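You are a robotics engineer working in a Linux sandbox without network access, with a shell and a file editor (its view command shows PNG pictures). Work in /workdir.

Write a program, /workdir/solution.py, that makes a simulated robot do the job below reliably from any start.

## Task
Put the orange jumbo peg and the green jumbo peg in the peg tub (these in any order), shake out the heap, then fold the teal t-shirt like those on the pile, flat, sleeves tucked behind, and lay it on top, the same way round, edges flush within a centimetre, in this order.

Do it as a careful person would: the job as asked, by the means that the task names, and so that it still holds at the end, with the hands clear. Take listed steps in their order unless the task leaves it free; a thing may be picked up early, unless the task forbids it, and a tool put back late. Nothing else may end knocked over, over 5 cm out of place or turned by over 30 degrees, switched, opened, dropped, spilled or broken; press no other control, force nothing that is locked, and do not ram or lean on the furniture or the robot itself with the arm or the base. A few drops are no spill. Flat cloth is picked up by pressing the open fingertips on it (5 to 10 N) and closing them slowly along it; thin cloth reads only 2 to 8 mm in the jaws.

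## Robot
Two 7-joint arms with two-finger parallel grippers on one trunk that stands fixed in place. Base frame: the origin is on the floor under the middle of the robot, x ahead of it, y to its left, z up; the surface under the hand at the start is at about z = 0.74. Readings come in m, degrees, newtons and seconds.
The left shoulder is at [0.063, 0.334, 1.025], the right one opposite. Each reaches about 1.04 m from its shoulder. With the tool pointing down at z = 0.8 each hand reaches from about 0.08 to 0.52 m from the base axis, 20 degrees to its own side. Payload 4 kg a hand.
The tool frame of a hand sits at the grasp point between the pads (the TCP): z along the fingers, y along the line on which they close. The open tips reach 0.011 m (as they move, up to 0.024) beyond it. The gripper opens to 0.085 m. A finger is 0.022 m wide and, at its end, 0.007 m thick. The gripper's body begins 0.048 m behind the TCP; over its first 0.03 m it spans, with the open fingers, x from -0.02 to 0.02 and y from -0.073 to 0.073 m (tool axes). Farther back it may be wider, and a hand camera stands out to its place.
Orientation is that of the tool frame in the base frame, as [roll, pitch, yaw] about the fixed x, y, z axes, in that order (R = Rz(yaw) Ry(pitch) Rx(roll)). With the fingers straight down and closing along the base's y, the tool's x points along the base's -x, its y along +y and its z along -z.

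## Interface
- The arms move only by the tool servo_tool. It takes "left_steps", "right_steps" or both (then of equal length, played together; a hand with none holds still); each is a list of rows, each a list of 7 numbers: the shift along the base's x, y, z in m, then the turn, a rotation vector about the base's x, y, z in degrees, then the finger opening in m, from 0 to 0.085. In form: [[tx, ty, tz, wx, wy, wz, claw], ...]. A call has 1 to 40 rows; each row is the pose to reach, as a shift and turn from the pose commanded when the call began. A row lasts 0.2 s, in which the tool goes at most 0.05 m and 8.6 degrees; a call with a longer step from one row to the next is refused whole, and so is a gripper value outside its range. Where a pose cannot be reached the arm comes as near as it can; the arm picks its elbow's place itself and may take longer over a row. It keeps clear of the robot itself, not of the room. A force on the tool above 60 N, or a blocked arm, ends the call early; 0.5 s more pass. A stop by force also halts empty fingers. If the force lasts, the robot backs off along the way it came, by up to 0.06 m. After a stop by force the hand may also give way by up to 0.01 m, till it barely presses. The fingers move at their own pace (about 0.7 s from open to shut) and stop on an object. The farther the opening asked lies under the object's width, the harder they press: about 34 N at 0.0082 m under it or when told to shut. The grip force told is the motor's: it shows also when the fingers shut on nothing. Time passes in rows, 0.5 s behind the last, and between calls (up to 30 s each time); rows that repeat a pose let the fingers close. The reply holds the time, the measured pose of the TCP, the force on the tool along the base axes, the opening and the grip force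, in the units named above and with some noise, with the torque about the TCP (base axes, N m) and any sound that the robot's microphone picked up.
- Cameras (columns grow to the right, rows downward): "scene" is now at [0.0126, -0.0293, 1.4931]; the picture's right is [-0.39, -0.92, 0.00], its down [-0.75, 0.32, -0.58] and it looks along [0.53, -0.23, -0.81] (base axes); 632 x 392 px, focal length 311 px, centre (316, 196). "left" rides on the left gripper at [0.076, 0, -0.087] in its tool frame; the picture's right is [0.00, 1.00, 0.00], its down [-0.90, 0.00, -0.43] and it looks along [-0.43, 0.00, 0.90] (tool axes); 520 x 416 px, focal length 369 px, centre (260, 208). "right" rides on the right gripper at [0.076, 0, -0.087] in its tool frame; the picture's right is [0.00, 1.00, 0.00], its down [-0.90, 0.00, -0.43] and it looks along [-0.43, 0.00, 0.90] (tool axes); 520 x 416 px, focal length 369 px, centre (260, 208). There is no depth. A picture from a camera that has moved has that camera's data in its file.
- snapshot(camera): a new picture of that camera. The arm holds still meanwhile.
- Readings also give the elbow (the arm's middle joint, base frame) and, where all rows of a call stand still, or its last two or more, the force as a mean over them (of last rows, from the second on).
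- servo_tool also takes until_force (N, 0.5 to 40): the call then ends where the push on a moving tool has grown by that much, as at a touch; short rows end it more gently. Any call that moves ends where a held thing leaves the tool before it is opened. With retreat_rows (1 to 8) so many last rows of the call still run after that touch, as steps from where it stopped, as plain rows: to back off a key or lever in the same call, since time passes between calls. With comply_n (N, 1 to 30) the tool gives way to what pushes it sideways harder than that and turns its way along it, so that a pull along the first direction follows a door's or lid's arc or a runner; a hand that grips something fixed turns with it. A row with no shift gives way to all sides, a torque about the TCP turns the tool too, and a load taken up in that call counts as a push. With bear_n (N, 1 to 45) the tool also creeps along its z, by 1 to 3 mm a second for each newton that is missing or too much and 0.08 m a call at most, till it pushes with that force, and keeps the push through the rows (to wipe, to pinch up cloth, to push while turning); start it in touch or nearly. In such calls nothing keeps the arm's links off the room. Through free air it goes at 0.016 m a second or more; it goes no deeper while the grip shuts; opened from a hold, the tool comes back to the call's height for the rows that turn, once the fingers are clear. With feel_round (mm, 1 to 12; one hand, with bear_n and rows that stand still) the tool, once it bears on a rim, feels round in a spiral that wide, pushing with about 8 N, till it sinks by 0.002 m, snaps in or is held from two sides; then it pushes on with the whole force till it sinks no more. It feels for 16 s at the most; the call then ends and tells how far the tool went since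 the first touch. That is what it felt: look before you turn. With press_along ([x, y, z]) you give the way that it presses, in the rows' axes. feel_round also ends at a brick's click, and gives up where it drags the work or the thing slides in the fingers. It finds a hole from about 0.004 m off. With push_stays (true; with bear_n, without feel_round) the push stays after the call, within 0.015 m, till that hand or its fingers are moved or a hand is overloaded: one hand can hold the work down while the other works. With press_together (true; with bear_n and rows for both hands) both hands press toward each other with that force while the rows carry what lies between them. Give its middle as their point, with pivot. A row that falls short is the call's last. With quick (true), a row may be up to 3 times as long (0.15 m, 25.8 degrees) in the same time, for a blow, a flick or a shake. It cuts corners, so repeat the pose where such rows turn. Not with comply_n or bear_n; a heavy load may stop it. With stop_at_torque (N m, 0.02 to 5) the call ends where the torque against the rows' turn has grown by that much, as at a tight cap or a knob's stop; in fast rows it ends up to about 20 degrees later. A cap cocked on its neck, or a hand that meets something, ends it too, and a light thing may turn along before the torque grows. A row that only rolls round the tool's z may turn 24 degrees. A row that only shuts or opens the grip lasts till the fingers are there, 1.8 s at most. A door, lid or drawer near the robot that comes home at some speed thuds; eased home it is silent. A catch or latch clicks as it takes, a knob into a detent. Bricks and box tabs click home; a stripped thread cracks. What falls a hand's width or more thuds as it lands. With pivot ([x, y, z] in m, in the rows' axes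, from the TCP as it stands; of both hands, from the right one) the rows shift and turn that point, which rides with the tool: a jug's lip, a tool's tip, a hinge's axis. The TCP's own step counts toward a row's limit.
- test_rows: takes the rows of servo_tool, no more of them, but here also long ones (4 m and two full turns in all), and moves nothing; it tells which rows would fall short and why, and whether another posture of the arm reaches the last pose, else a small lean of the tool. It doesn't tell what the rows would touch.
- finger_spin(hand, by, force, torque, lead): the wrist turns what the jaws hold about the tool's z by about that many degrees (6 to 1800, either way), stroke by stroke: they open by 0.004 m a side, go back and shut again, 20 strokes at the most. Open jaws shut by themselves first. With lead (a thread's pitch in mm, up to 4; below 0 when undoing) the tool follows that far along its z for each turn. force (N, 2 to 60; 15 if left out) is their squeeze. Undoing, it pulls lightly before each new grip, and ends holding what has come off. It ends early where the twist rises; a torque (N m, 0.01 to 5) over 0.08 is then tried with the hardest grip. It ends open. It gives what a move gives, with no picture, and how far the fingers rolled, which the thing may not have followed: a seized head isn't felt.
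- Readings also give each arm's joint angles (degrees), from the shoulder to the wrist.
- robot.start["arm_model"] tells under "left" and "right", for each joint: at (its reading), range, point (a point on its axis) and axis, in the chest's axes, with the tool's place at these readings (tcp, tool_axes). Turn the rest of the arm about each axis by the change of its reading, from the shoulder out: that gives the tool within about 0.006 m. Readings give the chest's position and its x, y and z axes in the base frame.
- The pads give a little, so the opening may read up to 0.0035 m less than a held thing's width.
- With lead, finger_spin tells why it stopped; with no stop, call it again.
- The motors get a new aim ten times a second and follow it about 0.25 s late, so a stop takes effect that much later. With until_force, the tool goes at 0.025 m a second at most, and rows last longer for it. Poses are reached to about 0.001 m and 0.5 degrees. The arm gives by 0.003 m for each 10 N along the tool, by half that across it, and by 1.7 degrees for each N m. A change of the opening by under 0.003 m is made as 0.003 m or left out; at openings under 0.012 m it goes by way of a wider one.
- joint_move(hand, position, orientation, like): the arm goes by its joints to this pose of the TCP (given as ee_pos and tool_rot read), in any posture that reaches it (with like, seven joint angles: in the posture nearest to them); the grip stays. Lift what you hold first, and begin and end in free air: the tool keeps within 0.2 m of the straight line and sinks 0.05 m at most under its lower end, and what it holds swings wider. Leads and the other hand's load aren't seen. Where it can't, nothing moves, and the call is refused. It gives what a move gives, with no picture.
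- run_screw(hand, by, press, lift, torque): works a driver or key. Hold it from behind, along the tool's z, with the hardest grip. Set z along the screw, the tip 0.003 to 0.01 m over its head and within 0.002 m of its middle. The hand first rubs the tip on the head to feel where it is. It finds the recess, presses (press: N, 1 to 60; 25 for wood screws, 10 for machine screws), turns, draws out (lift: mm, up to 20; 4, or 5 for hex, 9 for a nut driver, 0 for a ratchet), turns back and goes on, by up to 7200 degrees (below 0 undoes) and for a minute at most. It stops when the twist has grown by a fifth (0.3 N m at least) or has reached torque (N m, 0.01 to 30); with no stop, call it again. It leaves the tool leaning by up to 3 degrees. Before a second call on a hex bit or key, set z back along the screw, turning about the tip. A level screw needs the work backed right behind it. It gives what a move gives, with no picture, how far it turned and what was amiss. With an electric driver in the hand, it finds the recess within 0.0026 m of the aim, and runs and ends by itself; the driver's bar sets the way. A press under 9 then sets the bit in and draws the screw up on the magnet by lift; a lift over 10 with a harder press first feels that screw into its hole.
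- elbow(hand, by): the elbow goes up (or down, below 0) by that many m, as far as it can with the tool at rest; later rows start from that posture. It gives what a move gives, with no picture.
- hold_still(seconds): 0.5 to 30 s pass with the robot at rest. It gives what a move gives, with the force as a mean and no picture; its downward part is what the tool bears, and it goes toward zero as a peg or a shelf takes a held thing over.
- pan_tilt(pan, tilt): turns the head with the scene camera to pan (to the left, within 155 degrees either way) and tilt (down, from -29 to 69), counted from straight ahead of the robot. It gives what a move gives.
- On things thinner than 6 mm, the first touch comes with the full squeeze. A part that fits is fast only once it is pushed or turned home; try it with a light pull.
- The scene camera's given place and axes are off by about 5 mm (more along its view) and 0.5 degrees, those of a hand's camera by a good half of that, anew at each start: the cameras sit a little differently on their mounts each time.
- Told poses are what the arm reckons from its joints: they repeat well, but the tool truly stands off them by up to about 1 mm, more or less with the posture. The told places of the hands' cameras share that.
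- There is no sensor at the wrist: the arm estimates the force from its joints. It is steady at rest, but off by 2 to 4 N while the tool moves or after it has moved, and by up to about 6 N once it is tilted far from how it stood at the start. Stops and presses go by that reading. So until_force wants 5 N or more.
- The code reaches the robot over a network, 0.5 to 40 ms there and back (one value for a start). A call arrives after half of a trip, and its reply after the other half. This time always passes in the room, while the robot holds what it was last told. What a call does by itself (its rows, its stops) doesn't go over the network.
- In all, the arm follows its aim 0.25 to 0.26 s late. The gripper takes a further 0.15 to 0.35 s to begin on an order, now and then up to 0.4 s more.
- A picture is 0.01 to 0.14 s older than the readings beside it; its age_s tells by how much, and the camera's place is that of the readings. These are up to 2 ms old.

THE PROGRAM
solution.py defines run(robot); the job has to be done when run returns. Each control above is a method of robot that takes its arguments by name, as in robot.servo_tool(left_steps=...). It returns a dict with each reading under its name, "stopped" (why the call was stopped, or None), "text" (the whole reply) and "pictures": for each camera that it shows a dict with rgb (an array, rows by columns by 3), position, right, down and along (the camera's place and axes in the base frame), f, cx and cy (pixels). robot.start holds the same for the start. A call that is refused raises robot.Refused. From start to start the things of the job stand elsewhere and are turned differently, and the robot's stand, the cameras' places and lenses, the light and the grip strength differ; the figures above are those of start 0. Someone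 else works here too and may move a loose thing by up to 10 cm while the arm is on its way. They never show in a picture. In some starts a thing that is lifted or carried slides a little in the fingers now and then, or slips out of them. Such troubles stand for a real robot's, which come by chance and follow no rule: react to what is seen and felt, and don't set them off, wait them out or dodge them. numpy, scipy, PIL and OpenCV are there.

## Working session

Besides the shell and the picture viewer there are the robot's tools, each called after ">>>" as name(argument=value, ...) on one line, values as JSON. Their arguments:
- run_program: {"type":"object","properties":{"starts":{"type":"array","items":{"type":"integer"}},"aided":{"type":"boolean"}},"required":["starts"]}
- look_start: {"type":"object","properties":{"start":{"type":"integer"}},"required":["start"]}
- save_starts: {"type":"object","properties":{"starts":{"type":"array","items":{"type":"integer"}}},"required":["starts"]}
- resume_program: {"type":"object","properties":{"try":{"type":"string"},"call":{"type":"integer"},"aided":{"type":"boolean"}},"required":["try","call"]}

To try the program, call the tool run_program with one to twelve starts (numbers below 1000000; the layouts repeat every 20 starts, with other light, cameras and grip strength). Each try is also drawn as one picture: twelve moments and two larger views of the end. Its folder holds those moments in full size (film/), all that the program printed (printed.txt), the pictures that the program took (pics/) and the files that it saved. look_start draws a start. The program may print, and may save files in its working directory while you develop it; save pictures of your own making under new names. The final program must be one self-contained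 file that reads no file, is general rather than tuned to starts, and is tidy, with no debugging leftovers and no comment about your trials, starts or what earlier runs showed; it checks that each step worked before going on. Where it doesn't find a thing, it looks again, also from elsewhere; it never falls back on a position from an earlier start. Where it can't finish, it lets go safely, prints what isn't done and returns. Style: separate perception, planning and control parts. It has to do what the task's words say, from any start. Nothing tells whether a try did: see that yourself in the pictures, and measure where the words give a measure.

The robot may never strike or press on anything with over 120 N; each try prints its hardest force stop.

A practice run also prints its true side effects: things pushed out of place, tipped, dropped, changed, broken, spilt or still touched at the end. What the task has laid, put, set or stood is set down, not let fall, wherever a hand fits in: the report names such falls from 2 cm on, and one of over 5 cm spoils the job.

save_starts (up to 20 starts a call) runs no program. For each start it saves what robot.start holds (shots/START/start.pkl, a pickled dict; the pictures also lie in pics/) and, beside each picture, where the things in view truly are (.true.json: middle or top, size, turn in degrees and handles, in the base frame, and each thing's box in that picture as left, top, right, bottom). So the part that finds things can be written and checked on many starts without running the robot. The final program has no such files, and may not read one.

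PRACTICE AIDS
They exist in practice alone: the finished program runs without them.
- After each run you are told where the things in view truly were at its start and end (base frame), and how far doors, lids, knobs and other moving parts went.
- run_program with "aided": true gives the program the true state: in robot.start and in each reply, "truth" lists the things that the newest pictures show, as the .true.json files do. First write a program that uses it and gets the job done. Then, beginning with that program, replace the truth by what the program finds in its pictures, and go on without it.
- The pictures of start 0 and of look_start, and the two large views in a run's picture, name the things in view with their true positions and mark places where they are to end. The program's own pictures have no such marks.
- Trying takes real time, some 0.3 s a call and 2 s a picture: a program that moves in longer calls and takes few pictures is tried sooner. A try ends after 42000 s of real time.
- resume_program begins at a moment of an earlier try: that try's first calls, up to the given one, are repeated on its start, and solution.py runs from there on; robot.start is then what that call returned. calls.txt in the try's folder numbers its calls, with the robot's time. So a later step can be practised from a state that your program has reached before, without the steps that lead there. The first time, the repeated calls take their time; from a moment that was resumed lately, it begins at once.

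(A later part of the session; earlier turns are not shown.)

```bash
cd /workdir && cat src/30_planning.py
```

```text
# ---------------------------------------------------------------- planning

class Bench:
    """The free strip of the table between the pile and the tub, and what stands round it."""

    def __init__(self, pile, tub):
        self.pile, self.tub = pile, tub

    @property
    def near(self):
        return self.pile.centre[0] - self.pile.length / 2

    @property
    def middle(self):
        return (self.pile.centre[1] - self.pile.width / 2 + self.tub.centre[1] + self.tub.width / 2) / 2

    @property
    def width(self):
        return 2 * (self.pile.centre[1] - self.pile.width / 2 - self.middle)

    def place(self, ahead, aside=0.0):
        """A place by its way from the pile's near edge and to the left of the strip's middle."""
        return np.array([self.near + ahead, self.middle + aside])

    def obstacles(self, points):
        """How far points lie outside the pile, the tub and the unknown ground behind the pile, each with its top."""
        behind = np.max(self.pile.centre + [0.15, 0.02] - points, -1)
        return ((self.pile.distance(points), PILE_TOP), (self.tub.distance(points), TUB_RIM), (behind, TABLE + 0.12))

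    def free(self, points, margin):
        """Which points lie on the bare table with a margin round them."""
        return (points[..., 0] > self.near - 0.03) & np.all([away > margin for away, _ in self.obstacles(points)], 0)

    def room(self, points):
        """How far points in the air are from the table and what stands on it."""
        heights = points[..., 2]
        return np.min([heights - TABLE] + [np.maximum(away, heights - top)
                                           for away, top in self.obstacles(points[..., :2])], 0)


class Stop:
    """A place for the fingertips, with the bearing that the jaws close along.

    With level set, both fingertips stay equally high. favour is the way that the fingers should best point.
    """

    def __init__(self, tip, jaws, level=False, favour=-UP, gap=0.0):
        self.tip, self.jaws, self.level, self.favour, self.gap = np.array(tip, float), jaws, level, unit(favour), gap

    def poses(self):
        for azimuth in (self.jaws + 90, self.jaws - 90):
            upright = tool(azimuth)
            if self.level:
                leans = [(lean, azimuth) for lean in range(-55, 56, 5)]
            else:
                leans = [(0, 0)] + [(lean, azimuth + k) for lean in (15, 30, 45, 60, 75) for k in range(0, 360, 45)]
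            for lean, toward in leans:
                rot = Rotation.from_rotvec(np.radians(lean) * at(-left_of(heading(toward)), 0.0)) * upright
                yield Pose(self.tip - tip_reach(self.gap) * rot.apply(UP), rot, self.gap)


class Swing(Stop):
    """A stop at which the hand keeps its stance to the cloth's edge, and may only swing about that edge.

    The stance is the fingers' lean across the jaws, and the jaws' twist from square to the edge.
    """

    def __init__(self, tip, edge, stance, best, swings):
        lean, jaws = stance[0], edge - 90 + stance[1]
        self.leaning = Rotation.from_rotvec(np.radians(lean) * at(heading(jaws), 0.0))
        self.swings = [Rotation.from_rotvec(-np.radians(swing) * at(heading(edge), 0.0)) for swing in (best, *swings)]
        super().__init__(tip, jaws, favour=(self.swings[0] * self.leaning).apply(-UP))

    def poses(self):
        for azimuth in (self.jaws + 90, self.jaws - 90):
            for swing in self.swings:
                rot = swing * self.leaning * tool(azimuth)
                yield Pose(self.tip - tip_reach(0.0) * rot.apply(UP), rot, 0.0)


class Here(Stop):
    """The stop at which a hand already is."""

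    def __init__(self, pose):
        super().__init__(pose.tip, pose.jaws, favour=pose.ahead)
        self.pose = pose

    def poses(self):
        yield self.pose


class Planner:
    """Chooses how the hands lean, so that the arms keep at ease and clear of each other and of the bench."""

    def __init__(self, kinematics):
        self.kinematics, self.bench = kinematics, None

    def options(self, hand, stop, other_body=None):
        """The poses that reach a stop, with their postures, bodies and costs."""
        arm, found = self.kinematics[hand], []
        for pose in stop.poses():
            q = arm.posture(pose.p, pose.rot)
            if q is None:
                continue
            body = arm.body(q)
            room = self.bench.room(body) if self.bench else body[:, 2] - TABLE
            cost = (0.02 * np.degrees(np.arccos(np.clip(pose.ahead @ stop.favour, -1, 1)))
                    + 0.002 * abs(np.degrees(q[6])) + 0.2 * max(0.0, 15 - arm.ease(q))
                    + 200 * max(0.0, 0.008 - np.delete(room - BALLS, FINGER_BALL).min()))
            if other_body is not None:
                cost += self.crowding(body[None], other_body[None])[0, 0]
            found.append((pose, q, body, cost))
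        return found

    @staticmethod
    def crowding(left, right):
        """The cost of each pair of bodies for being too near each other."""
        apart = distance.cdist(left.reshape(-1, 3), right.reshape(-1, 3)).reshape(len(left), len(BALLS), len(right), -1)
        room = (apart - BALLS[:, None, None] - BALLS).min((1, 3))
        return 60 * np.maximum(0.0, 0.04 - room) + 300 * np.maximum(0.0, 0.01 - room)

    def easiest_jaws(self, hand, point, wanted, care, other_body=None):
        """The bearing of the jaws for a pinch at a point: the wanted one, unless another is easier by care a degree."""
        def cost(twist):
            options = self.options(hand, Stop(at(point, TABLE + 0.005), wanted + twist, True), other_body)
            return min([o[3] for o in options], default=np.inf) + care * abs(twist)
        return wanted + min((0, -15, 15, -30, 30, -45, 45, -65, 65, 90), key=cost)

    def track(self, stops, other_body=None):
        """The cheapest poses through stops, each a dict of hand: stop, as a like list with their mean cost."""
        hands = list(stops[0])
        total, trail, before = None, [], None
        for stop in stops:
            options = [self.options(hand, stop[hand], other_body) for hand in hands]
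            if not all(options):
                return None, np.inf
            costs = [np.array([o[3] for o in each]) for each in options]
            here = costs[0]
            if len(hands) == 2:
                here = costs[0][:, None] + costs[1] + self.crowding(*(np.array([o[2] for o in each]) for each in options))
            picks = []
            if before:
                for axis, (old, new) in enumerate(zip(before, options)):
                    joints = [np.degrees([o[1][4:] for o in each]) for each in (old, new)]
                    turns = [np.array([o[0].rot.as_quat() for o in each]) for each in (old, new)]
                    angle = np.degrees(2 * np.arccos(np.clip(np.abs(turns[0] @ turns[1].T), 0, 1)))
                    jump = np.abs(joints[0][:, None] - joints[1]).max(2)
                    ways = np.moveaxis(total, axis, -1)[..., None] + (angle / 40) ** 2 + 100 * (jump > 110)
                    picks.append(np.moveaxis(ways.argmin(-2), -1, axis))
                    total = np.moveaxis(ways.min(-2), -1, axis)
                here = here + total
            total, before = here, options
            trail.append((options, picks))
        index = list(np.unravel_index(total.argmin(), total.shape))
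        track = []
        for options, picks in reversed(trail):
            track.append({hand: each[k][0] for hand, each, k in zip(hands, options, index)})
            for axis in reversed(range(len(picks))):
                index[axis] = picks[axis][tuple(index)]
        return track[::-1], float(total.min()) / len(stops)

    def best_track(self, choices, other_body=None, good=1.5):
        """The track of the first list of stops that is good, or else of the cheapest."""
        best = (None, 8.0)
        for stops in choices:
            best = min(best, self.track(stops, other_body), key=lambda plan: plan[1])
            if best[1] < good:
                break
        if best[0] is None:
            raise Trouble("the arms can't get there")
        return best[0]

    def lookout(self, hand, centre, height, other_body=None):
        """A pose that puts a hand's camera as straight above a place as the arm can."""
        arm = self.kinematics[hand]
        for tilt in range(0, 50, 7):
            for azimuth in (0.0, arm.azimuth(centre) / 2, arm.azimuth(centre)):
                rot = tool(azimuth, CAMERA_PITCH - tilt)
                camera = at(centre - height * np.tan(np.radians(tilt)) * heading(azimuth), TABLE + height)
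                pose = Pose(camera - rot.apply(CAMERA_PLACE), rot, OPEN)
                q = arm.posture(pose.p, pose.rot)
                if q is not None and arm.ease(q) > 6 and (
                        other_body is None or self.crowding(arm.body(q)[None], other_body[None])[0, 0] == 0):
                    return pose
        raise Trouble("no place to look from")


def tub_stops(tub, spot):
    """Over a spot in the tub, given along its length, and down to its floor; a peg comes to lie across the tub."""
    return [Stop(at(tub.place(spot, 0.0), z), bearing(tub.ahead), True) for z in (TUB_RIM + 0.025, TABLE + 0.01)]


def heap_grip(cloth, bench):
    """A pinch point a little inside the heap's farthest tip that is on the bare table or else on the pile."""
    points = cloth.map.points(cloth.depth > 0.015)
    for allowed, floor in ((bench.free(points, 0.05), TABLE), (bench.pile.distance(points) < -0.025, PILE_TOP),
                           (bench.free(points, 0.015), TABLE)):
        if allowed.any():
            return points[allowed][np.linalg.norm(points[allowed] - points.mean(0), axis=1).argmax()], floor
    raise Trouble("no part of the shirt lies where it can be pinched")


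def free_grip(cloth, bench, wanted):
    """The pinch point on the cloth that is nearest to a wanted one and leaves room for the fingers."""
    points = cloth.map.points(cloth.depth > 0.009)
    points = points[bench.free(points, 0.04)]
    apart = np.linalg.norm(points - wanted, axis=1)
    if not np.any(apart < 0.1):
        raise Trouble("there is no room to pinch the shirt there")
    return points[apart.argmin()] if apart.min() > 0.003 else wanted


def hem_sides(fit, front_up):
    """For each hand the side of the hem that it takes, and whether the shirt will then hang back on to the robot."""
    left = -1 if front_up else 1
    if abs(wrap(bearing(left * left_of(fit.down)) - 90)) < 115:
        return {"left": left, "right": -left}, True
    return {"left": -left, "right": left}, False


def trail_stops(bench, hand, grip, jaws):
    """One hand lifts the shirt clear of the table, then draws it toward its own side so that the far tip trails."""
    way, centre = SIDE[hand] * heading(70), bench.place(0.21)
    path = [(-0.13, 0.58), (-0.15, 0.52), (-0.08, 0.42), (0.05, 0.30), (0.19, 0.21), (0.33, 0.15)]
    stops = [Stop(at((grip + centre - 0.13 * way) / 2, TABLE + 0.28), jaws)]
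    return stops + [Stop(at(centre + along * way, TABLE + height), jaws) for along, height in path]


class Pair:
    """Where two hands hold the shirt: the middle between them, the bearing from right to left, and the spacing."""

    def __init__(self, tips, jaws):
        self.centre, line = (tips["left"] + tips["right"])[:2] / 2, (tips["left"] - tips["right"])[:2]
        self.bearing, self.span = bearing(line), float(np.linalg.norm(line))
        self.height = (tips["left"][2] + tips["right"][2]) / 2 - TABLE
        self.twist = {hand: jaws[hand] - self.bearing for hand in HANDS}

    def stops(self, centre, z, facing=90.0, span=None, **how):
        half = (self.span if span is None else span) / 2 * heading(facing)
        return {hand: Stop(at(centre + SIDE[hand] * half, z), facing + self.twist[hand], **how) for hand in HANDS}

    def carry(self, centre, facing, low, high, least=1):
        """Stops that take the pair to another place and bearing, rising from one height to another."""
        turn = wrap(facing - self.bearing)
        count = max(least, int(np.ceil(abs(turn) / 30)))
        return [self.stops(self.centre + share * (centre - self.centre), TABLE + low + share * (high - low),
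                           self.bearing + share * turn) for share in np.arange(1, count + 1) / count]


def lay_stops(pair, end, way, facing, drop):
    """The hanging shirt touches down and is drawn out flat along a bearing till the hands are at the end; they leave."""
    travel, lean = drop + 0.06, at(0.4 * heading(way), -1.0)
    path = [(0.88, 0.91), (0.5, 0.52), (0.11, 0.11), (0.0, 0.0)]
    stops = pair.carry(end - travel * heading(way), facing, pair.height, pair.height - 0.03)
    stops += [pair.stops(end - back * travel * heading(way), TABLE + 0.016 + up * drop, facing, favour=lean)
              for back, up in path]
    return stops + [pair.stops(end + ahead * heading(way), TABLE + up, facing, favour=lean)
                    for ahead, up in ((0.025, 0.035), (0.0, 0.16))]


def side_fold_stops(fit, grip, jaws, crease):
    """A pinch at the shirt's side goes over to its mirror place behind a crease, and wipes the edge flat as it leaves."""
    across, along = fit.local(grip)
    radius, inward = abs(across - crease), -np.sign(crease) * left_of(fit.down)
    path = [(-radius * np.cos(a), 0.012 + 0.75 * radius * np.sin(a), -10 * a) for a in np.radians([45, 90, 135, 165, 180])]
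    path += [(radius + 0.03, 0.018, -30), (radius + 0.035, 0.11, -15)]
    return [Stop(at(grip, TABLE + 0.005), jaws, True)] + [
        Stop(at(fit.place(crease, along) + by * inward, TABLE + up), jaws,
             favour=at(np.tan(np.radians(swing)) * inward, -1.0)) for by, up, swing in path]


STANCES = [{"left": (-left, 0), "right": (right, twist)} for left, right, twist in
           ((20, 25, 0), (30, 30, 0), (45, 36, 0), (25, 45, -20), (25, 50, -35))]

# Paths of the fingertips as (along the pile from its middle, height above its top, swing of the fingers).
HANG = [(0.08, 0.44, 0)]
LOWER_HALF = [(0.075, 0.378, 0), (0.0, 0.343, 0), (-0.105, 0.288, 0), (-0.115, 0.228, 10)]
UPPER_HALF = [(-0.075, 0.19, -10), (-0.015, 0.142, -20), (0.04, 0.075, -30), (0.063, 0.028, -30)]
WIPE = [(0.115, 0.03, -30), (0.12, 0.13, -10)]


class Shoulders:
    """Where the hands hold the strip, and their stances, which they keep till they let go."""

    def __init__(self, grips, stances):
        self.pair, self.stances = Pair({hand: at(grips[hand], TABLE) for hand in HANDS}, dict.fromkeys(HANDS, 0.0)), stances

    def stops(self, centre, z, facing, best=0, swings=range(-40, 41, 10)):
        half = self.pair.span / 2 * heading(facing)
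        return {hand: Swing(at(centre + SIDE[hand] * half, z), facing, self.stances[hand], best, swings) for hand in HANDS}

    def lift(self):
        """From the pinch up, till the strip hangs free."""
        centre, facing = self.pair.centre, self.pair.bearing
        return [self.stops(centre, TABLE + 0.005, facing, swings=())] + [
            self.stops(centre + by * heading(facing - 90), TABLE + up, facing)
            for by, up in ((0.025, 0.08), (0.125, 0.28), (0.165, 0.47))]

    def over(self, pile, path, shift=(0.0, 0.0)):
        """Along a path over the pile, shifted along and across it."""
        return [self.stops(pile.place(along + shift[0], shift[1]), PILE_TOP + up, bearing(pile.left), swing)
                for along, up, swing in path]
```

```bash
cd /workdir && cat src/40_control.py
```

```text
# ---------------------------------------------------------------- control

class Arms:
    """The arms, moved by absolute poses, with the head and the cameras."""

    def __init__(self, robot, kinematics):
        self.robot, self.kinematics = robot, kinematics
        self.reply, self.head = robot.start, robot.start["head pan, tilt"]
        self.pose = {}
        for hand in HANDS:
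            gap = 0.0 if self.reply[hand + "_grasp_force"] > 3 else min(OPEN, self.gap(hand))
            self.pose[hand] = self.measured(hand, gap)

    def measured(self, hand, gap):
        rot = Rotation.from_euler("xyz", self.reply[hand + "_tool_rot"], degrees=True)
        return Pose(self.reply[hand + "_ee_pos"], rot, gap)

    def gap(self, hand):
        return self.reply[hand + "_finger_gap"]

    def force(self, hand):
        return np.array(self.reply[hand + "_contact_force"])

    def body(self, hand):
        return self.kinematics[hand].body(np.radians(self.reply[hand + "_joint angles"]))

    def play(self, rows, **options):
        """Run lists of poses, one per hand. Returns why the robot stopped early, or None."""
        count = max(len(r) for r in rows.values())
        rows = {hand: r + [r[-1]] * (count - len(r)) for hand, r in rows.items()}
        for first in range(0, count, 40):
            steps = {}
            for hand, poses in rows.items():
                now = self.pose[hand]
                steps[hand + "_steps"] = [
                    [*(pose.p - now.p).tolist(), *(pose.rot * now.rot.inv()).as_rotvec(degrees=True).tolist(),
                     float(np.clip(pose.gap, 0.0, OPEN))] for pose in poses[first:first + 40]]
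            self.reply = self.robot.servo_tool(**steps, **options)
            trouble = self.reply["stopped"]
            for hand, poses in rows.items():
                aim = poses[first:first + 40][-1]
                there = self.measured(hand, aim.gap)
                miss = np.linalg.norm(there.p - aim.p)
                if "out of reach" in self.reply["text"] and (miss > 0.006 or aim.angle_to(there) > 4):
                    trouble = trouble or "out of reach"
                self.pose[hand] = there if trouble or "bear_n" in options or miss > 0.004 else aim
            if trouble:
                return trouble
        return None

    def rows(self, waypoints, step=0.045, turn=8.0, rest=0):
        """Rows through waypoints, each a dict of hand: pose; the hands reach each waypoint together."""
        rows = {hand: [] for point in waypoints for hand in point}
        now = {hand: self.pose[hand] for hand in rows}
        for point in waypoints:
            goal = {**now, **point}
            count = int(np.ceil(max(max(np.linalg.norm(goal[h].p - now[h].p) / step,
                                        goal[h].angle_to(now[h]) / turn, 1.0) for h in rows)))
            for hand in rows:
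                rows[hand] += [now[hand].toward(goal[hand], k / count) for k in range(1, count + 1)]
            now = goal
        return {hand: r + [r[-1]] * rest for hand, r in rows.items()}

    def go(self, *waypoints, step=0.045, turn=8.0, rest=0, **options):
        return self.play(self.rows(waypoints, step, turn, rest), **options)

    def set_gap(self, hands, gap, rows=1, **options):
        return self.play({hand: [self.pose[hand].toward(self.pose[hand].but(gap=gap), k / rows)
                                 for k in range(1, rows + 1)] for hand in hands}, **options)

    def shift(self, hand, by, **options):
        return self.go({hand: self.pose[hand].but(shift=by)}, **options)

    def holds(self, hand, thickness):
        return self.pose[hand].gap <= thickness < self.gap(hand)

    def travel(self, hand, pose):
        """Go through free air to a pose, in the elbow-up posture."""
        now = self.pose[hand]
        if now.tip[2] < TABLE + 0.095 or abs(now.gap - pose.gap) > 0.002:
            self.go({hand: now.but(gap=pose.gap, shift=max(0.0, TABLE + 0.1 - now.tip[2]) * UP)})
        q = self.kinematics[hand].posture(pose.p, pose.rot)
        like = {} if q is None else {"like": np.degrees(q).tolist()}
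        try:
            self.reply = self.robot.joint_move(hand=hand, position=pose.p.tolist(),
                                               orientation=pose.rot.as_euler("xyz", degrees=True).tolist(), **like)
            self.pose[hand] = self.measured(hand, pose.gap)
        except self.robot.Refused:
            self.go({hand: pose})
        if np.linalg.norm(self.pose[hand].p - pose.p) > 0.02:
            raise Trouble(f"the {hand} hand didn't get through")

    def park(self, *hands):
        for hand in hands:
            pose = Pose([0.36, 0.46 * SIDE[hand], 1.1], tool(15 * SIDE[hand], 75), OPEN)
            if np.linalg.norm(self.pose[hand].p - pose.p) > 0.01:
                self.travel(hand, pose)

    def turn_head(self, pan, tilt):
        if np.abs(np.subtract(self.head, (pan, tilt))).max() > 1:
            self.reply, self.head = self.robot.pan_tilt(pan=float(pan), tilt=float(tilt)), (pan, tilt)

    def view(self, camera):
        picture = self.robot.snapshot(camera=camera)["pictures"][camera]
        return View(picture, self.gap(camera) if camera in HANDS else None)


class ClothHands:
    """What the hands do with cloth. Each move checks that they still hold it."""

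    PINCH_GAP, LOOSE_GAP = 0.042, 0.026

    def __init__(self, arms):
        self.arms = arms

    def holds(self, hand):
        return self.arms.holds(hand, 0.0008)

    def check(self, hands, stopped=None):
        for hand in hands:
            if not self.holds(hand):
                raise Trouble(f"the {hand} hand doesn't hold the shirt")
        if stopped:
            raise Trouble(f"the move was stopped: {stopped}")

    def hover(self, poses):
        for hand, pose in poses.items():
            self.arms.travel(hand, pose.opened(OPEN).but(shift=0.045 * UP - 0.07 * pose.ahead))

    def pinch(self, poses, floor=TABLE, thickness=0.01):
        """Press the open fingertips on the cloth and close them slowly along it."""
        gap = self.PINCH_GAP

        def seated(clear):
            return {hand: pose.opened(gap).but(
                shift=(floor + clear + 0.011 * abs(pose.rot.as_matrix()[2, 0]) - pose.tip[2]) * UP)
                for hand, pose in poses.items()}

        bias = np.clip(np.mean([self.arms.force(hand)[2] for hand in poses]), 0.0, 3.0)
        stopped = self.arms.go(seated(thickness + 0.03), seated(thickness + 0.008), seated(thickness))
        if not stopped:
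            shares = [1.0] * (2 + round(thickness / 0.003)) + [0.8, 0.6, 0.4, 0.2, 0.0, 0.0, 0.0]
            stopped = self.arms.play({hand: [self.arms.pose[hand].but(gap=share * gap) for share in shares]
                                      for hand in poses}, bear_n=float(7 + bias), press_along=[0, 0, -1])
        self.check(poses, stopped)

    def carry(self, track, step=0.04, rest=0):
        self.check(track[0], self.arms.go(*track, step=step, rest=rest))

    def shake(self, hands, stroke=0.09):
        poses = {hand: self.arms.pose[hand] for hand in hands}
        self.check(hands, self.arms.play({hand: [pose.but(shift=-stroke * UP), pose] * 2 + [pose]
                                          for hand, pose in poses.items()}, quick=True))

    def pair(self):
        poses = self.arms.pose
        return Pair({hand: poses[hand].tip for hand in HANDS}, {hand: poses[hand].jaws for hand in HANDS})

    def stretch(self, widest):
        """Draw the hands apart till the cloth between them is taut."""
        pair = self.pair()
        way = at(heading(pair.bearing), 0.0)

        def apart(by):
            return {hand: self.arms.pose[hand].but(shift=SIDE[hand] * by / 2 * way) for hand in HANDS}

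        def tension():
            return (self.arms.force("right") - self.arms.force("left")) @ way / 2

        if tension() < 3 and widest > pair.span + 0.004:
            self.arms.go(apart(widest - pair.span), step=0.005, until_force=5)
            if tension() > 5:
                self.arms.go(apart(-0.002 * tension()))
        self.check(HANDS)

    def release(self, track):
        """Open the fingers a little and leave along a track."""
        self.arms.set_gap(track[0], self.LOOSE_GAP)
        self.arms.go(*[{hand: pose.but(gap=self.LOOSE_GAP) for hand, pose in poses.items()} for poses in track], step=0.03)

    def put_down(self, place):
        """Lower whatever a hand still holds to a place on the table, and let go."""
        held = [hand for hand in HANDS if self.holds(hand)]
        for hand in HANDS:
            if hand not in held:
                self.arms.park(hand)
        if held:
            middle = np.mean([self.arms.pose[hand].tip for hand in held], 0)
            if middle[2] > TABLE + 0.05:
                over = at(place - middle[:2], max(0.0, TABLE + 0.15 - middle[2]))
                self.arms.go({hand: self.arms.pose[hand].but(shift=over) for hand in held})
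                for height, options in ((0.07, {}), (0.005, {"step": 0.005, "until_force": 6})):
                    self.arms.go({hand: self.arms.pose[hand].but(shift=(TABLE + height - self.arms.pose[hand].tip[2]) * UP)
                                  for hand in held}, **options)
            self.arms.set_gap(held, 0.04)
            self.arms.park(*held)
```

```bash
cd /workdir && cat src/50_job.py; cat dev/x.py dev/hooks.py dev/common.py
```

```text
# ---------------------------------------------------------------- the job

class Lookout:
    """Finds the things of the job: roughly with the head, then from above with a hand."""

    HEAD_TURNS = ((-5, 55), (-35, 50), (25, 50), (-5, 69), (-5, 38))

    def __init__(self, arms, planner):
        self.arms, self.planner = arms, planner

    def from_above(self, hand, centre, height):
        pose = self.planner.lookout(hand, centre, height, self.arms.body(OTHER[hand]))
        self.arms.travel(hand, pose.but(gap=0.0) if self.arms.holds(hand, PEG_THICKNESS) else pose)
        return self.arms.view(hand)

    def places(self, colour, z, least_area, last):
        """Places to look at: where the thing was last, then wherever the head sees its colour."""
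        if last is not None:
            yield last
        for pan, tilt in self.HEAD_TURNS:
            self.arms.turn_head(pan, tilt)
            points, _ = find_patch(self.arms.view("scene"), colour, (0.8, 0.0), z, 0.68, least_area, 0.004)
            if points is not None:
                yield points.mean(0)

    def tub(self, last=None):
        """The tub's box, and a view of it and of the table before it."""
        for place in self.places("purple", TUB_RIM, 0.004, last):
            for _ in range(2):
                view = self.from_above("right", place - [0.1, 0.0], 0.42)
                points, whole = find_patch(view, "purple", place, TUB_RIM, 0.3, 0.004)
                if points is None:
                    break
                box = tightest_box(points)
                if whole and 0.09 < box.width and box.length < 0.16 and np.linalg.norm(box.centre - place) < 0.06:
                    return box, view
                place = box.centre
        raise Trouble("the peg tub isn't to be found")

    def pile(self, last=None):
        """The box of the pile's top."""
        for place in self.places("pink", PILE_TOP, 0.015, last):
            for _ in range(3):
                view = self.from_above("left", place, 0.42)
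                points, whole = find_patch(view, "pink", place, PILE_TOP - 0.01, 0.3, 0.015)
                if points is None:
                    break
                box = pile_box(points)
                if whole and 0.15 < box.width and box.length < 0.27 and np.linalg.norm(box.centre - place) < 0.03:
                    return box
                place = box.centre
        raise Trouble("the pile isn't to be found")

    def peg(self, colour, tub, view):
        """A peg's middle and the way to its jaws."""
        views = [view]
        for offset in ((-0.25, 0.0), (-0.1, 0.25), (0.1, 0.0), (-0.1, -0.15), None):
            peg = find_peg(views[-1], colour, views[-1].position[:2], 0.27)
            if peg:
                return peg
            if offset:
                views.append(self.from_above("right", tub.centre + offset, 0.4))
        for view in views:
            peg = find_peg(view, colour, view.position[:2], 0.27, [PEG_ON_ARM])
            if peg:
                return peg
        raise Trouble(f"the {colour} peg isn't to be found")

    def shirt(self, last=None):
        """All of the shirt, as it lies."""
        for place in self.places("teal", TABLE + 0.02, 0.008, last):
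            for height in (0.58, 0.62, 0.68):
                hand = "left" if place[1] > 0.05 else "right"
                self.arms.park(OTHER[hand])
                cloth = Cloth(self.from_above(hand, place - [0.07, 0.0], height), place)
                if not cloth.found:
                    break
                if cloth.whole:
                    return cloth
                place = (cloth.points.min(0) + cloth.points.max(0)) / 2
        raise Trouble("the teal t-shirt isn't to be found")


class Job:
    """The steps of the task. Each looks, acts, and looks again till its work is seen to be done."""

    def __init__(self, robot):
        kinematics = {hand: Kinematics(robot.start, hand) for hand in HANDS}
        self.arms, self.planner = Arms(robot, kinematics), Planner(kinematics)
        self.hands, self.look = ClothHands(self.arms), Lookout(self.arms, self.planner)
        self.bench = None

    def survey(self):
        self.arms.park("right", "left")
        pile = self.look.pile()
        self.arms.park("left")
        self.bench = self.planner.bench = Bench(pile, self.look.tub()[0])

    def plan(self, hand, stops):
        track = self.planner.best_track([[{hand: stop} for stop in stops]], self.arms.body(OTHER[hand]))
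        return [poses[hand] for poses in track]

    def put_pegs_away(self):
        for _ in range(10):
            self.bench.tub, view = self.look.tub(self.bench.tub.centre)
            inside = {colour: peg_in_tub(view, colour, self.bench.tub) for colour in ("green", "orange")}
            missing = [colour for colour, place in inside.items() if place is None]
            if not missing:
                return
            taken = [self.bench.tub.local(place)[0] for place in inside.values() if place is not None]
            spot = -0.021 if taken and taken[0] > 0 else 0.021
            peg = self.look.peg(missing[0], self.bench.tub, view)
            try:
                self.set_peg_down(self.pick_peg(missing[0], peg, spot), spot)
            except Trouble as trouble:
                print(f"{missing[0]} peg: {trouble}")
                self.hands.put_down(self.bench.tub.centre + [-0.2, 0.0])
        raise Trouble("the pegs aren't both in the tub")

    def pick_peg(self, colour, peg, spot):
        """Take a peg by its spring. Returns the way from the fingertips to its middle, in the tool's axes."""
        arms, hand = self.arms, "right"
        for _ in range(4):
            over = Stop(at(peg[0], TABLE + 0.011), bearing(peg[1]) + 90, True)
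            grasp = self.plan(hand, [over] + tub_stops(self.bench.tub, spot))[0]
            arms.travel(hand, grasp.but(shift=0.12 * UP, gap=OPEN))
            before, peg = peg, find_peg(arms.view(hand), colour, peg[0], 0.15, [PEG_ON_SIDE, PEG_ON_ARM])
            if peg is None:
                raise Trouble("it is no longer where it was")
            if np.linalg.norm(peg[0] - before[0]) < 0.015 and abs(peg[1] @ before[1]) > 0.97:
                break
        middle, way = peg
        rot = Rotation.from_euler("z", wrap(bearing(way) - bearing(before[1]), 180), degrees=True) * grasp.rot
        grasp = Pose(at(middle + 0.007 * way, TABLE) - tip_reach(0.037) * rot.apply(UP), rot, 0.037)
        arms.go({hand: grasp.but(shift=0.06 * UP)})
        arms.go({hand: grasp.but(shift=-0.002 * UP)}, step=0.003, until_force=6)
        if arms.pose[hand].tip[2] > TABLE + 0.019:
            raise Trouble("a finger met something")
        arms.shift(hand, 0.003 * UP)
        arms.set_gap([hand], 0.0)
        arms.shift(hand, (TUB_RIM + 0.025 - arms.pose[hand].tip[2]) * UP)
        return rot.inv().apply(at(-0.007 * way, 0.0))

    def set_peg_down(self, offset, spot):
        arms, hand = self.arms, "right"
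        for _ in range(3):
            if not arms.holds(hand, PEG_THICKNESS):
                break
            over, low = (pose.but(shift=-pose.rot.apply(offset)) for pose in
                         self.plan(hand, [Here(arms.pose[hand])] + tub_stops(self.bench.tub, spot))[1:])
            arms.go({hand: over}, step=0.03)
            if arms.holds(hand, PEG_THICKNESS) and tub_stayed(arms.view(hand), self.bench.tub):
                arms.go({hand: low}, step=0.003, until_force=5)
                if arms.pose[hand].tip[2] < TUB_RIM - 0.012:
                    arms.set_gap([hand], 0.03)
                    arms.shift(hand, 0.09 * UP)
                    return
            self.bench.tub, _ = self.look.tub(self.bench.tub.centre)
        raise Trouble("it doesn't go into the tub" if arms.holds(hand, PEG_THICKNESS) else "it isn't in the fingers")

    def shake_out(self, cloth):
        """Pass the shirt from tip to farthest tip, shaking it each time, and lay it out between two far tips."""
        point, floor = heap_grip(cloth, self.bench)
        hand, outward, thickness = ("left" if point[1] > self.bench.middle else "right"), cloth.outward(point), 0.02
        self.arms.park(OTHER[hand])
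        for least_length in (None, 0.47, 0.42, 0.38, 0.0):
            holder = OTHER[hand]
            if least_length is not None:
                point, outward, length = self.trailing_tip(hand)
                floor, thickness = TABLE, 0.01
            jaws = self.planner.easiest_jaws(hand, point, bearing(outward) + 90, 0.003, self.arms.body(holder))
            track = self.plan(hand, [Stop(at(point, floor + 0.005), jaws, True), Stop(at(point, floor + 0.12), jaws)])
            self.hands.hover({hand: track[0]})
            self.hands.pinch({hand: track[0]}, floor, thickness)
            if least_length is not None:
                if length > least_length and self.hands.holds(holder):
                    break
                self.arms.park(holder)
            track = self.plan(hand, [Here(self.arms.pose[hand])] + trail_stops(self.bench, hand, point, jaws))
            self.hands.carry([{hand: pose} for pose in track[1:3]])
            self.hands.shake([hand])
            self.hands.carry([{hand: pose} for pose in track[3:]])
            hand = holder
        self.raise_pair(0.42, 0.53)
        self.lay_pair(self.bench.place(0.43, 0.06), 10.0, 100.0, 0.28)

    def trailing_tip(self, hand):
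        """A pinch point at the tip that trails from the other hand, the way out there, and the cloth's length."""
        held = self.arms.pose[OTHER[hand]].tip
        near = self.bench.place(0.21) + SIDE[hand] * 0.1 * heading(70)
        cloth = Cloth(self.look.from_above(hand, near - [0.04, 0.0], 0.42), near, half=0.3)
        if not cloth.found:
            raise Trouble("the shirt's trailing end isn't in view")
        tip = cloth.extreme(cloth.points[np.linalg.norm(cloth.points - held[:2], axis=1).argmax()] - held[:2])
        outward = cloth.outward(tip)
        if not self.bench.free(tip, 0.01):
            raise Trouble("the shirt's trailing end isn't on the bare table")
        return tip - 0.016 * outward, outward, float(np.linalg.norm(at(tip, TABLE) - held))

    def here(self):
        return {hand: Here(self.arms.pose[hand]) for hand in HANDS}

    def raise_pair(self, height, widest):
        """Lift the shirt in both hands before the robot, draw it taut and shake it."""
        stops = self.hands.pair().carry(self.bench.place(0.17), 90.0, 0.05, height, 3)
        self.hands.carry(self.planner.best_track([[self.here()] + stops])[1:])
        self.hands.stretch(widest)
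        self.hands.shake(HANDS)

    def lay_pair(self, end, way, facing, drop):
        track = self.planner.best_track(([self.here()] + lay_stops(self.hands.pair(), end - [nearer, 0.0], way, facing, drop)
                                         for nearer in (0.0, 0.03, 0.05)), good=3.0)
        self.hands.carry(track[1:-2], step=0.035)
        self.hands.release(track[-2:])
        self.arms.park("left", "right")

    def pinch_pair(self, choices, care, height):
        """Pinch with both hands. Each choice gives every hand a point and the bearing that its jaws should best have."""
        def stops(choice):
            first = {hand: Stop(at(point, TABLE + 0.005), self.planner.easiest_jaws(hand, point, jaws, care), True)
                     for hand, (point, jaws) in choice.items()}
            pair = Pair({hand: first[hand].tip for hand in HANDS}, {hand: first[hand].jaws for hand in HANDS})
            return [first] + pair.carry(self.bench.place(0.17), 90.0, 0.05, height, 3)

        poses = self.planner.best_track(map(stops, choices))[0]
        self.arms.park(*HANDS)
        self.hands.hover(poses)
        self.hands.pinch(poses)

    def lay_by_tips(self, cloth):
        """Take the shirt by the tip that hung lowest and the far tip that is farthest from it, and lay it out again."""
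        lowest = cloth.extreme(heading(190))
        farthest = max((cloth.extreme(heading(way)) for way in (65, -45)), key=lambda tip: np.linalg.norm(tip - lowest))
        grips = [(free_grip(cloth, self.bench, tip - 0.016 * cloth.outward(tip)), bearing(cloth.outward(tip)) + 90)
                 for tip in sorted([lowest, farthest], key=lambda tip: -tip[1])]
        self.pinch_pair([dict(zip(HANDS, grips)), dict(zip(HANDS, grips[::-1]))], 0.003, 0.45)
        self.raise_pair(0.45, 0.5)
        self.lay_pair(self.bench.place(0.43, 0.06), 10.0, 100.0, 0.32)

    def folding_place(self, along):
        """A place on the middle line of the shirt as it is to lie for folding."""
        return self.bench.place(max(0.0, 0.33 - self.bench.near), -0.02) + along * heading(5)

    def lay_by_hem(self, cloth, fit):
        """Take the shirt by its hem and lay it on its front: collar near, or else a quarter turn short of that."""
        sides, back_on = hem_sides(fit, cloth.front_up)
        self.pinch_pair([{hand: (free_grip(cloth, self.bench, fit.place(side * 0.14, SHIRT_LENGTH - 0.013)),
                                 bearing(fit.down) + 90) for hand, side in sides.items()}], 0.006, 0.52)
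        self.raise_pair(0.52, self.hands.pair().span + 0.012)
        pair = self.hands.pair()
        self.arms.turn_head(bearing(pair.centre), 50)
        if (hangs_front_on(self.arms.view("scene"), at(pair.centre, TABLE + 0.3), heading(pair.bearing))
                or (cloth.front_up and not back_on)):
            self.lay_pair(self.bench.place(0.2, self.bench.width / 2 - 0.05), 90.0, 0.0, self.bench.width - 0.16)
        else:
            self.lay_pair(self.folding_place(0.42), 5.0, 95.0, 0.39)

    def lay_by_shoulders(self, cloth, fit):
        """Take the shirt by its shoulders, so that a turned-up hem falls out, and lay it down as it was."""
        self.pinch_pair([{hand: (free_grip(cloth, self.bench, fit.neck + SIDE[hand] * 0.125 * left_of(fit.down)
                                           + 0.06 * fit.down), bearing(fit.down) + 90) for hand in HANDS}], 0.006, 0.48)
        self.raise_pair(0.48, self.hands.pair().span + 0.008)
        self.lay_pair(self.folding_place(0.065), 185.0, 95.0, 0.34)

    def spread(self):
        """Lay the shaken shirt out till it lies flat on its front with its collar toward the robot."""
        lifts = 0
        for _ in range(9):
            cloth = self.look.shirt(self.bench.place(0.25))
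            fit = ShirtFit(cloth)
            in_line = not cloth.front_up and abs(bearing(fit.down)) < 20
            if in_line and fit.flat:
                return cloth, fit
            lifts += 1
            try:
                if lifts < 8 and in_line and fit.shows_top and fit.turn_up > 0.018:
                    self.lay_by_shoulders(cloth, fit)
                elif lifts < 7 and fit.shows_hem:
                    self.lay_by_hem(cloth, fit)
                elif lifts < 4 and cloth.area > 0.045 and np.ptp(cloth.points @ heading(100)) > 0.36:
                    self.lay_by_tips(cloth)
                else:
                    lifts = 0
                    self.shake_out(cloth)
            except Trouble as trouble:
                print(f"spreading the shirt: {trouble}")
                self.hands.put_down(self.bench.place(0.2))
        raise Trouble("the shirt doesn't come to lie flat")

    def fold_side(self, cloth, fit, side):
        """Fold one side onto the shirt's back, by the sleeve and the hem's corner."""
        outward = side * left_of(fit.down)
        sleeve = cloth.extreme(outward, fit.place(side * 0.2, 0.12), 0.09) - 0.02 * outward
        corner = cloth.extreme(outward, fit.place(side * 0.16, SHIRT_LENGTH - 0.035), 0.02) - 0.014 * outward
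        grips = [free_grip(cloth, self.bench, point) for point in (sleeve, corner)]

        def stops(hands):
            paths = [side_fold_stops(fit, grip, self.planner.easiest_jaws(hand, grip, bearing(outward), 0.006),
                                     side * 0.103) for hand, grip in zip(hands, grips)]
            return [dict(zip(hands, both)) for both in zip(*paths)]

        track = self.planner.best_track(map(stops, (HANDS, HANDS[::-1])), good=0.0)
        self.arms.park(*HANDS)
        self.hands.hover(track[0])
        self.hands.pinch(track[0], thickness=0.016)
        self.hands.carry(track[1:-2], step=0.025)
        self.hands.release(track[-2:])
        self.arms.park(*HANDS)

    def fold_sides(self, cloth, fit):
        for side in (1, -1):
            self.fold_side(cloth, fit, side)
            cloth = self.look.shirt(fit.place(0.0, 0.21))
        return Strip(cloth, fit.down)
def experiment(job,strip,shake):
    A,H,P=job.arms,job.hands,job.planner;pile=job.bench.pile
    plans=[]
    for st in STANCES:
        sh=Shoulders(strip.shoulders(),st)
        track,cost=P.track(sh.lift()+sh.over(pile,HANG+LOWER_HALF+UPPER_HALF+WIPE))
        plans.append((cost,track,sh))
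        if cost<1.5: break
    cost,track,sh=min(plans,key=lambda p:p[0])
    lift,hang,lower,upper,wipe=track[:4],track[4:5],track[5:9],track[9:13],track[13:]
    def snap(tag,cams):
        for c in cams: A.view(c);log('  > PIC',tag,c)
    A.park(*HANDS);A.turn_head(round(bearing(pile.centre)),52)
    H.hover(lift[0]);H.pinch(lift[0])
    H.carry(lift[1:]+hang,rest=2);snap('H0',['scene'])
    H.carry(hang,rest=4);snap('H1',['scene'])
    H.carry(lower,step=0.025);snap('L1',['left','right','scene'])
    H.carry(upper,step=0.025);snap('U1',['left','right','scene'])
    for d in (0.012,-0.012):
        H.carry([{h:p.but(shift=at(d*pile.left,0)) for h,p in upper[-1].items()}],step=0.012);snap('U%+d'%(d*1000),['scene'])
    H.carry(upper[::-1][1:]+lower[-1:]+[{h:p.but(shift=0.02*UP) for h,p in t.items()} for t in lower[-2::-1]]+hang,rest=4);snap('H2',['scene'])
    if shake:
        H.stretch(H.pair().span+0.006);w={h:A.pose[h].p-hang[0][h].p for h in HANDS};log('  > stretch',w)
        hang,lower,upper,wipe=([{h:p.but(shift=w[h]) for h,p in t.items()} for t in part] for part in (hang,lower,upper,wipe))
        H.carry(hang,rest=2);snap('H3',['scene'])
    H.carry(lower,step=0.025);snap('L2',['left','right','scene'])
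    H.carry(upper,step=0.025);snap('U2',['left','right','scene'])
    A.set_gap(HANDS,H.LOOSE_GAP);snap('R',['scene'])
    H.release(wipe)
    A.park('right')
    cloth=Cloth(job.look.from_above('left',pile.centre,0.42),pile.centre,PILE_TOP+0.008,0.25)
    log('  > OVERHANG',overhang(cloth,pile),'print',cloth.front_up and pile.local(cloth.emblem))
    snap('F',['scene'])
@dev
def run(robot):
    job=Job(robot)
    job.survey()
    pile=job.bench.pile
    log('pile',pile.centre,bearing(pile.ahead),pile.length,pile.width,'tub',job.bench.tub.centre)
    job.put_pegs_away()
    job.arms.park('right')
    try: job.shake_out(job.look.shirt())
    except Trouble as t:
        log('TROUBLE',t);print(t);job.hands.put_down(job.bench.place(0.2))
    flat=job.spread()
    strip=job.fold_sides(*flat)
    log('  > STRIP',strip.box.centre,bearing(strip.box.ahead),strip.box.length,'\n  > STRIP'.join(str((e*1000).round().astype(int)) for e in strip.edges.T))
    global CAP;CAP=2000
    job.bench.pile=job.look.pile(pile.centre);pile=job.bench.pile
    log('pile',pile.centre,bearing(pile.ahead),pile.length,pile.width)
    experiment(job,strip,int(robot.start['pictures']['scene']['rgb'].sum())%2)

# ================= DEV ONLY =================
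import time as _time, traceback as _tb
np.set_printoptions(precision=3,suppress=True,linewidth=200)
def log(*a):
    with open('log.txt','a') as f: f.write(' '.join(str(x) for x in a)+'\n')
CAP=720
class Spy:
    def __init__(s,r): s.r=r;s.start=r.start;s.Refused=r.Refused;s.n=0;s.t=_time.time();s.truth=r.start.get('truth')
    def shirt(s):
        for t in s.truth or []:
            if 'teal' in t['name']: return t
    def __getattr__(s,name):
        f=getattr(s.r,name)
        def g(**k):
            try: rep=f(**k)
            except s.Refused as e:
                log('REFUSED',name,str(e)[:300]);raise
            s.n+=1
            if rep.get('time',0)>CAP and name=='joint_move': raise TimeoutError('cap')
            if rep.get('truth'): s.truth=rep['truth']
            if name=='snapshot':
                t=s.shirt()
                log(f'#{s.n} snap',k['camera'],*(['own',np.array(t['own_corners']).ravel(),'neck',t['neck'],'open',t['lies_open'],'top',t['top_z'],'corners',np.array(t['corners']).ravel()] if t and rep.get('truth') else []))
            elif 'time' in rep:
                hs=[h for h in HANDS if h+'_steps' in k or k.get('hand')==h]
                o={a:b for a,b in k.items() if not a.endswith('_steps') and a not in('position','orientation','like','hand')}
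                n=len(k.get('left_steps') or k.get('right_steps') or [])
                log(f'#{s.n}',name[:5],n,o or '',f"t={rep['time']} real={_time.time()-s.t:.0f}",('STOP '+rep['stopped'][:110]) if rep['stopped'] else '',*[l[:160] for l in rep['text'].split('\n') if 'reach' in l or 'sound' in l or 'heard' in l])
                for h in hs: log('     ',h[0],np.array(rep[h+'_ee_pos']),'F',rep[h+'_contact_force'],'gap',rep[h+'_finger_gap'],rep[h+'_grasp_force'],'q',np.array(rep[h+'_joint angles']).round().astype(int))
            return rep
        return g
def _spy_on(cls,name,show):
    f=getattr(cls,name)
    def g(*a,**k):
        t=_time.time();r=f(*a,**k);log('  >',name,show(r,*a[1:]),f'({_time.time()-t:.1f}s)' if _time.time()-t>1 and cls is Planner else '');return r
    setattr(cls,name,g)
_spy_on(Planner,'track',lambda r,*a:(round(r[1],2),r[0] and {h[0]:[int(round(np.degrees(np.arccos(min(1,-t[h].ahead[2]))))) for t in r[0]] for h in r[0][0]}))
_spy_on(Job,'trailing_tip',lambda r,*a:r)
_shake=ClothHands.shake
def _shake2(s,*a,**k):
    _shake(s,*a,**k)
ClothHands.shake=_shake2
_spy_on(Job,'lay_by_tips',lambda r,*a:'done')
_spy_on(Job,'lay_by_hem',lambda r,*a:'done')
_spy_on(Job,'lay_by_shoulders',lambda r,*a:'done')
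_spy_on(Job,'shake_out',lambda r,*a:'done')
_fi=ShirtFit.__init__
def _fi2(s,c):
    _fi(s,c);log(f'  > FIT area {c.area:.3f} front {c.front_up} cover {s.cover:.2f} spill {s.spill:.3f} hem {s.hem:.2f} top {s.top:.2f} up {s.turn_up:.3f} down {bearing(s.down):.0f} collar',s.collar)
ShirtFit.__init__=_fi2
_hf=hangs_front_on
def hangs_front_on(*a):
    r=_hf(*a);log('  > front_on',r);return r
def dev(fn):
    def run(robot):
        try: fn(Spy(robot))
        except Exception: log(_tb.format_exc());print('EXC',_tb.format_exc()[-100:])
    return run
```

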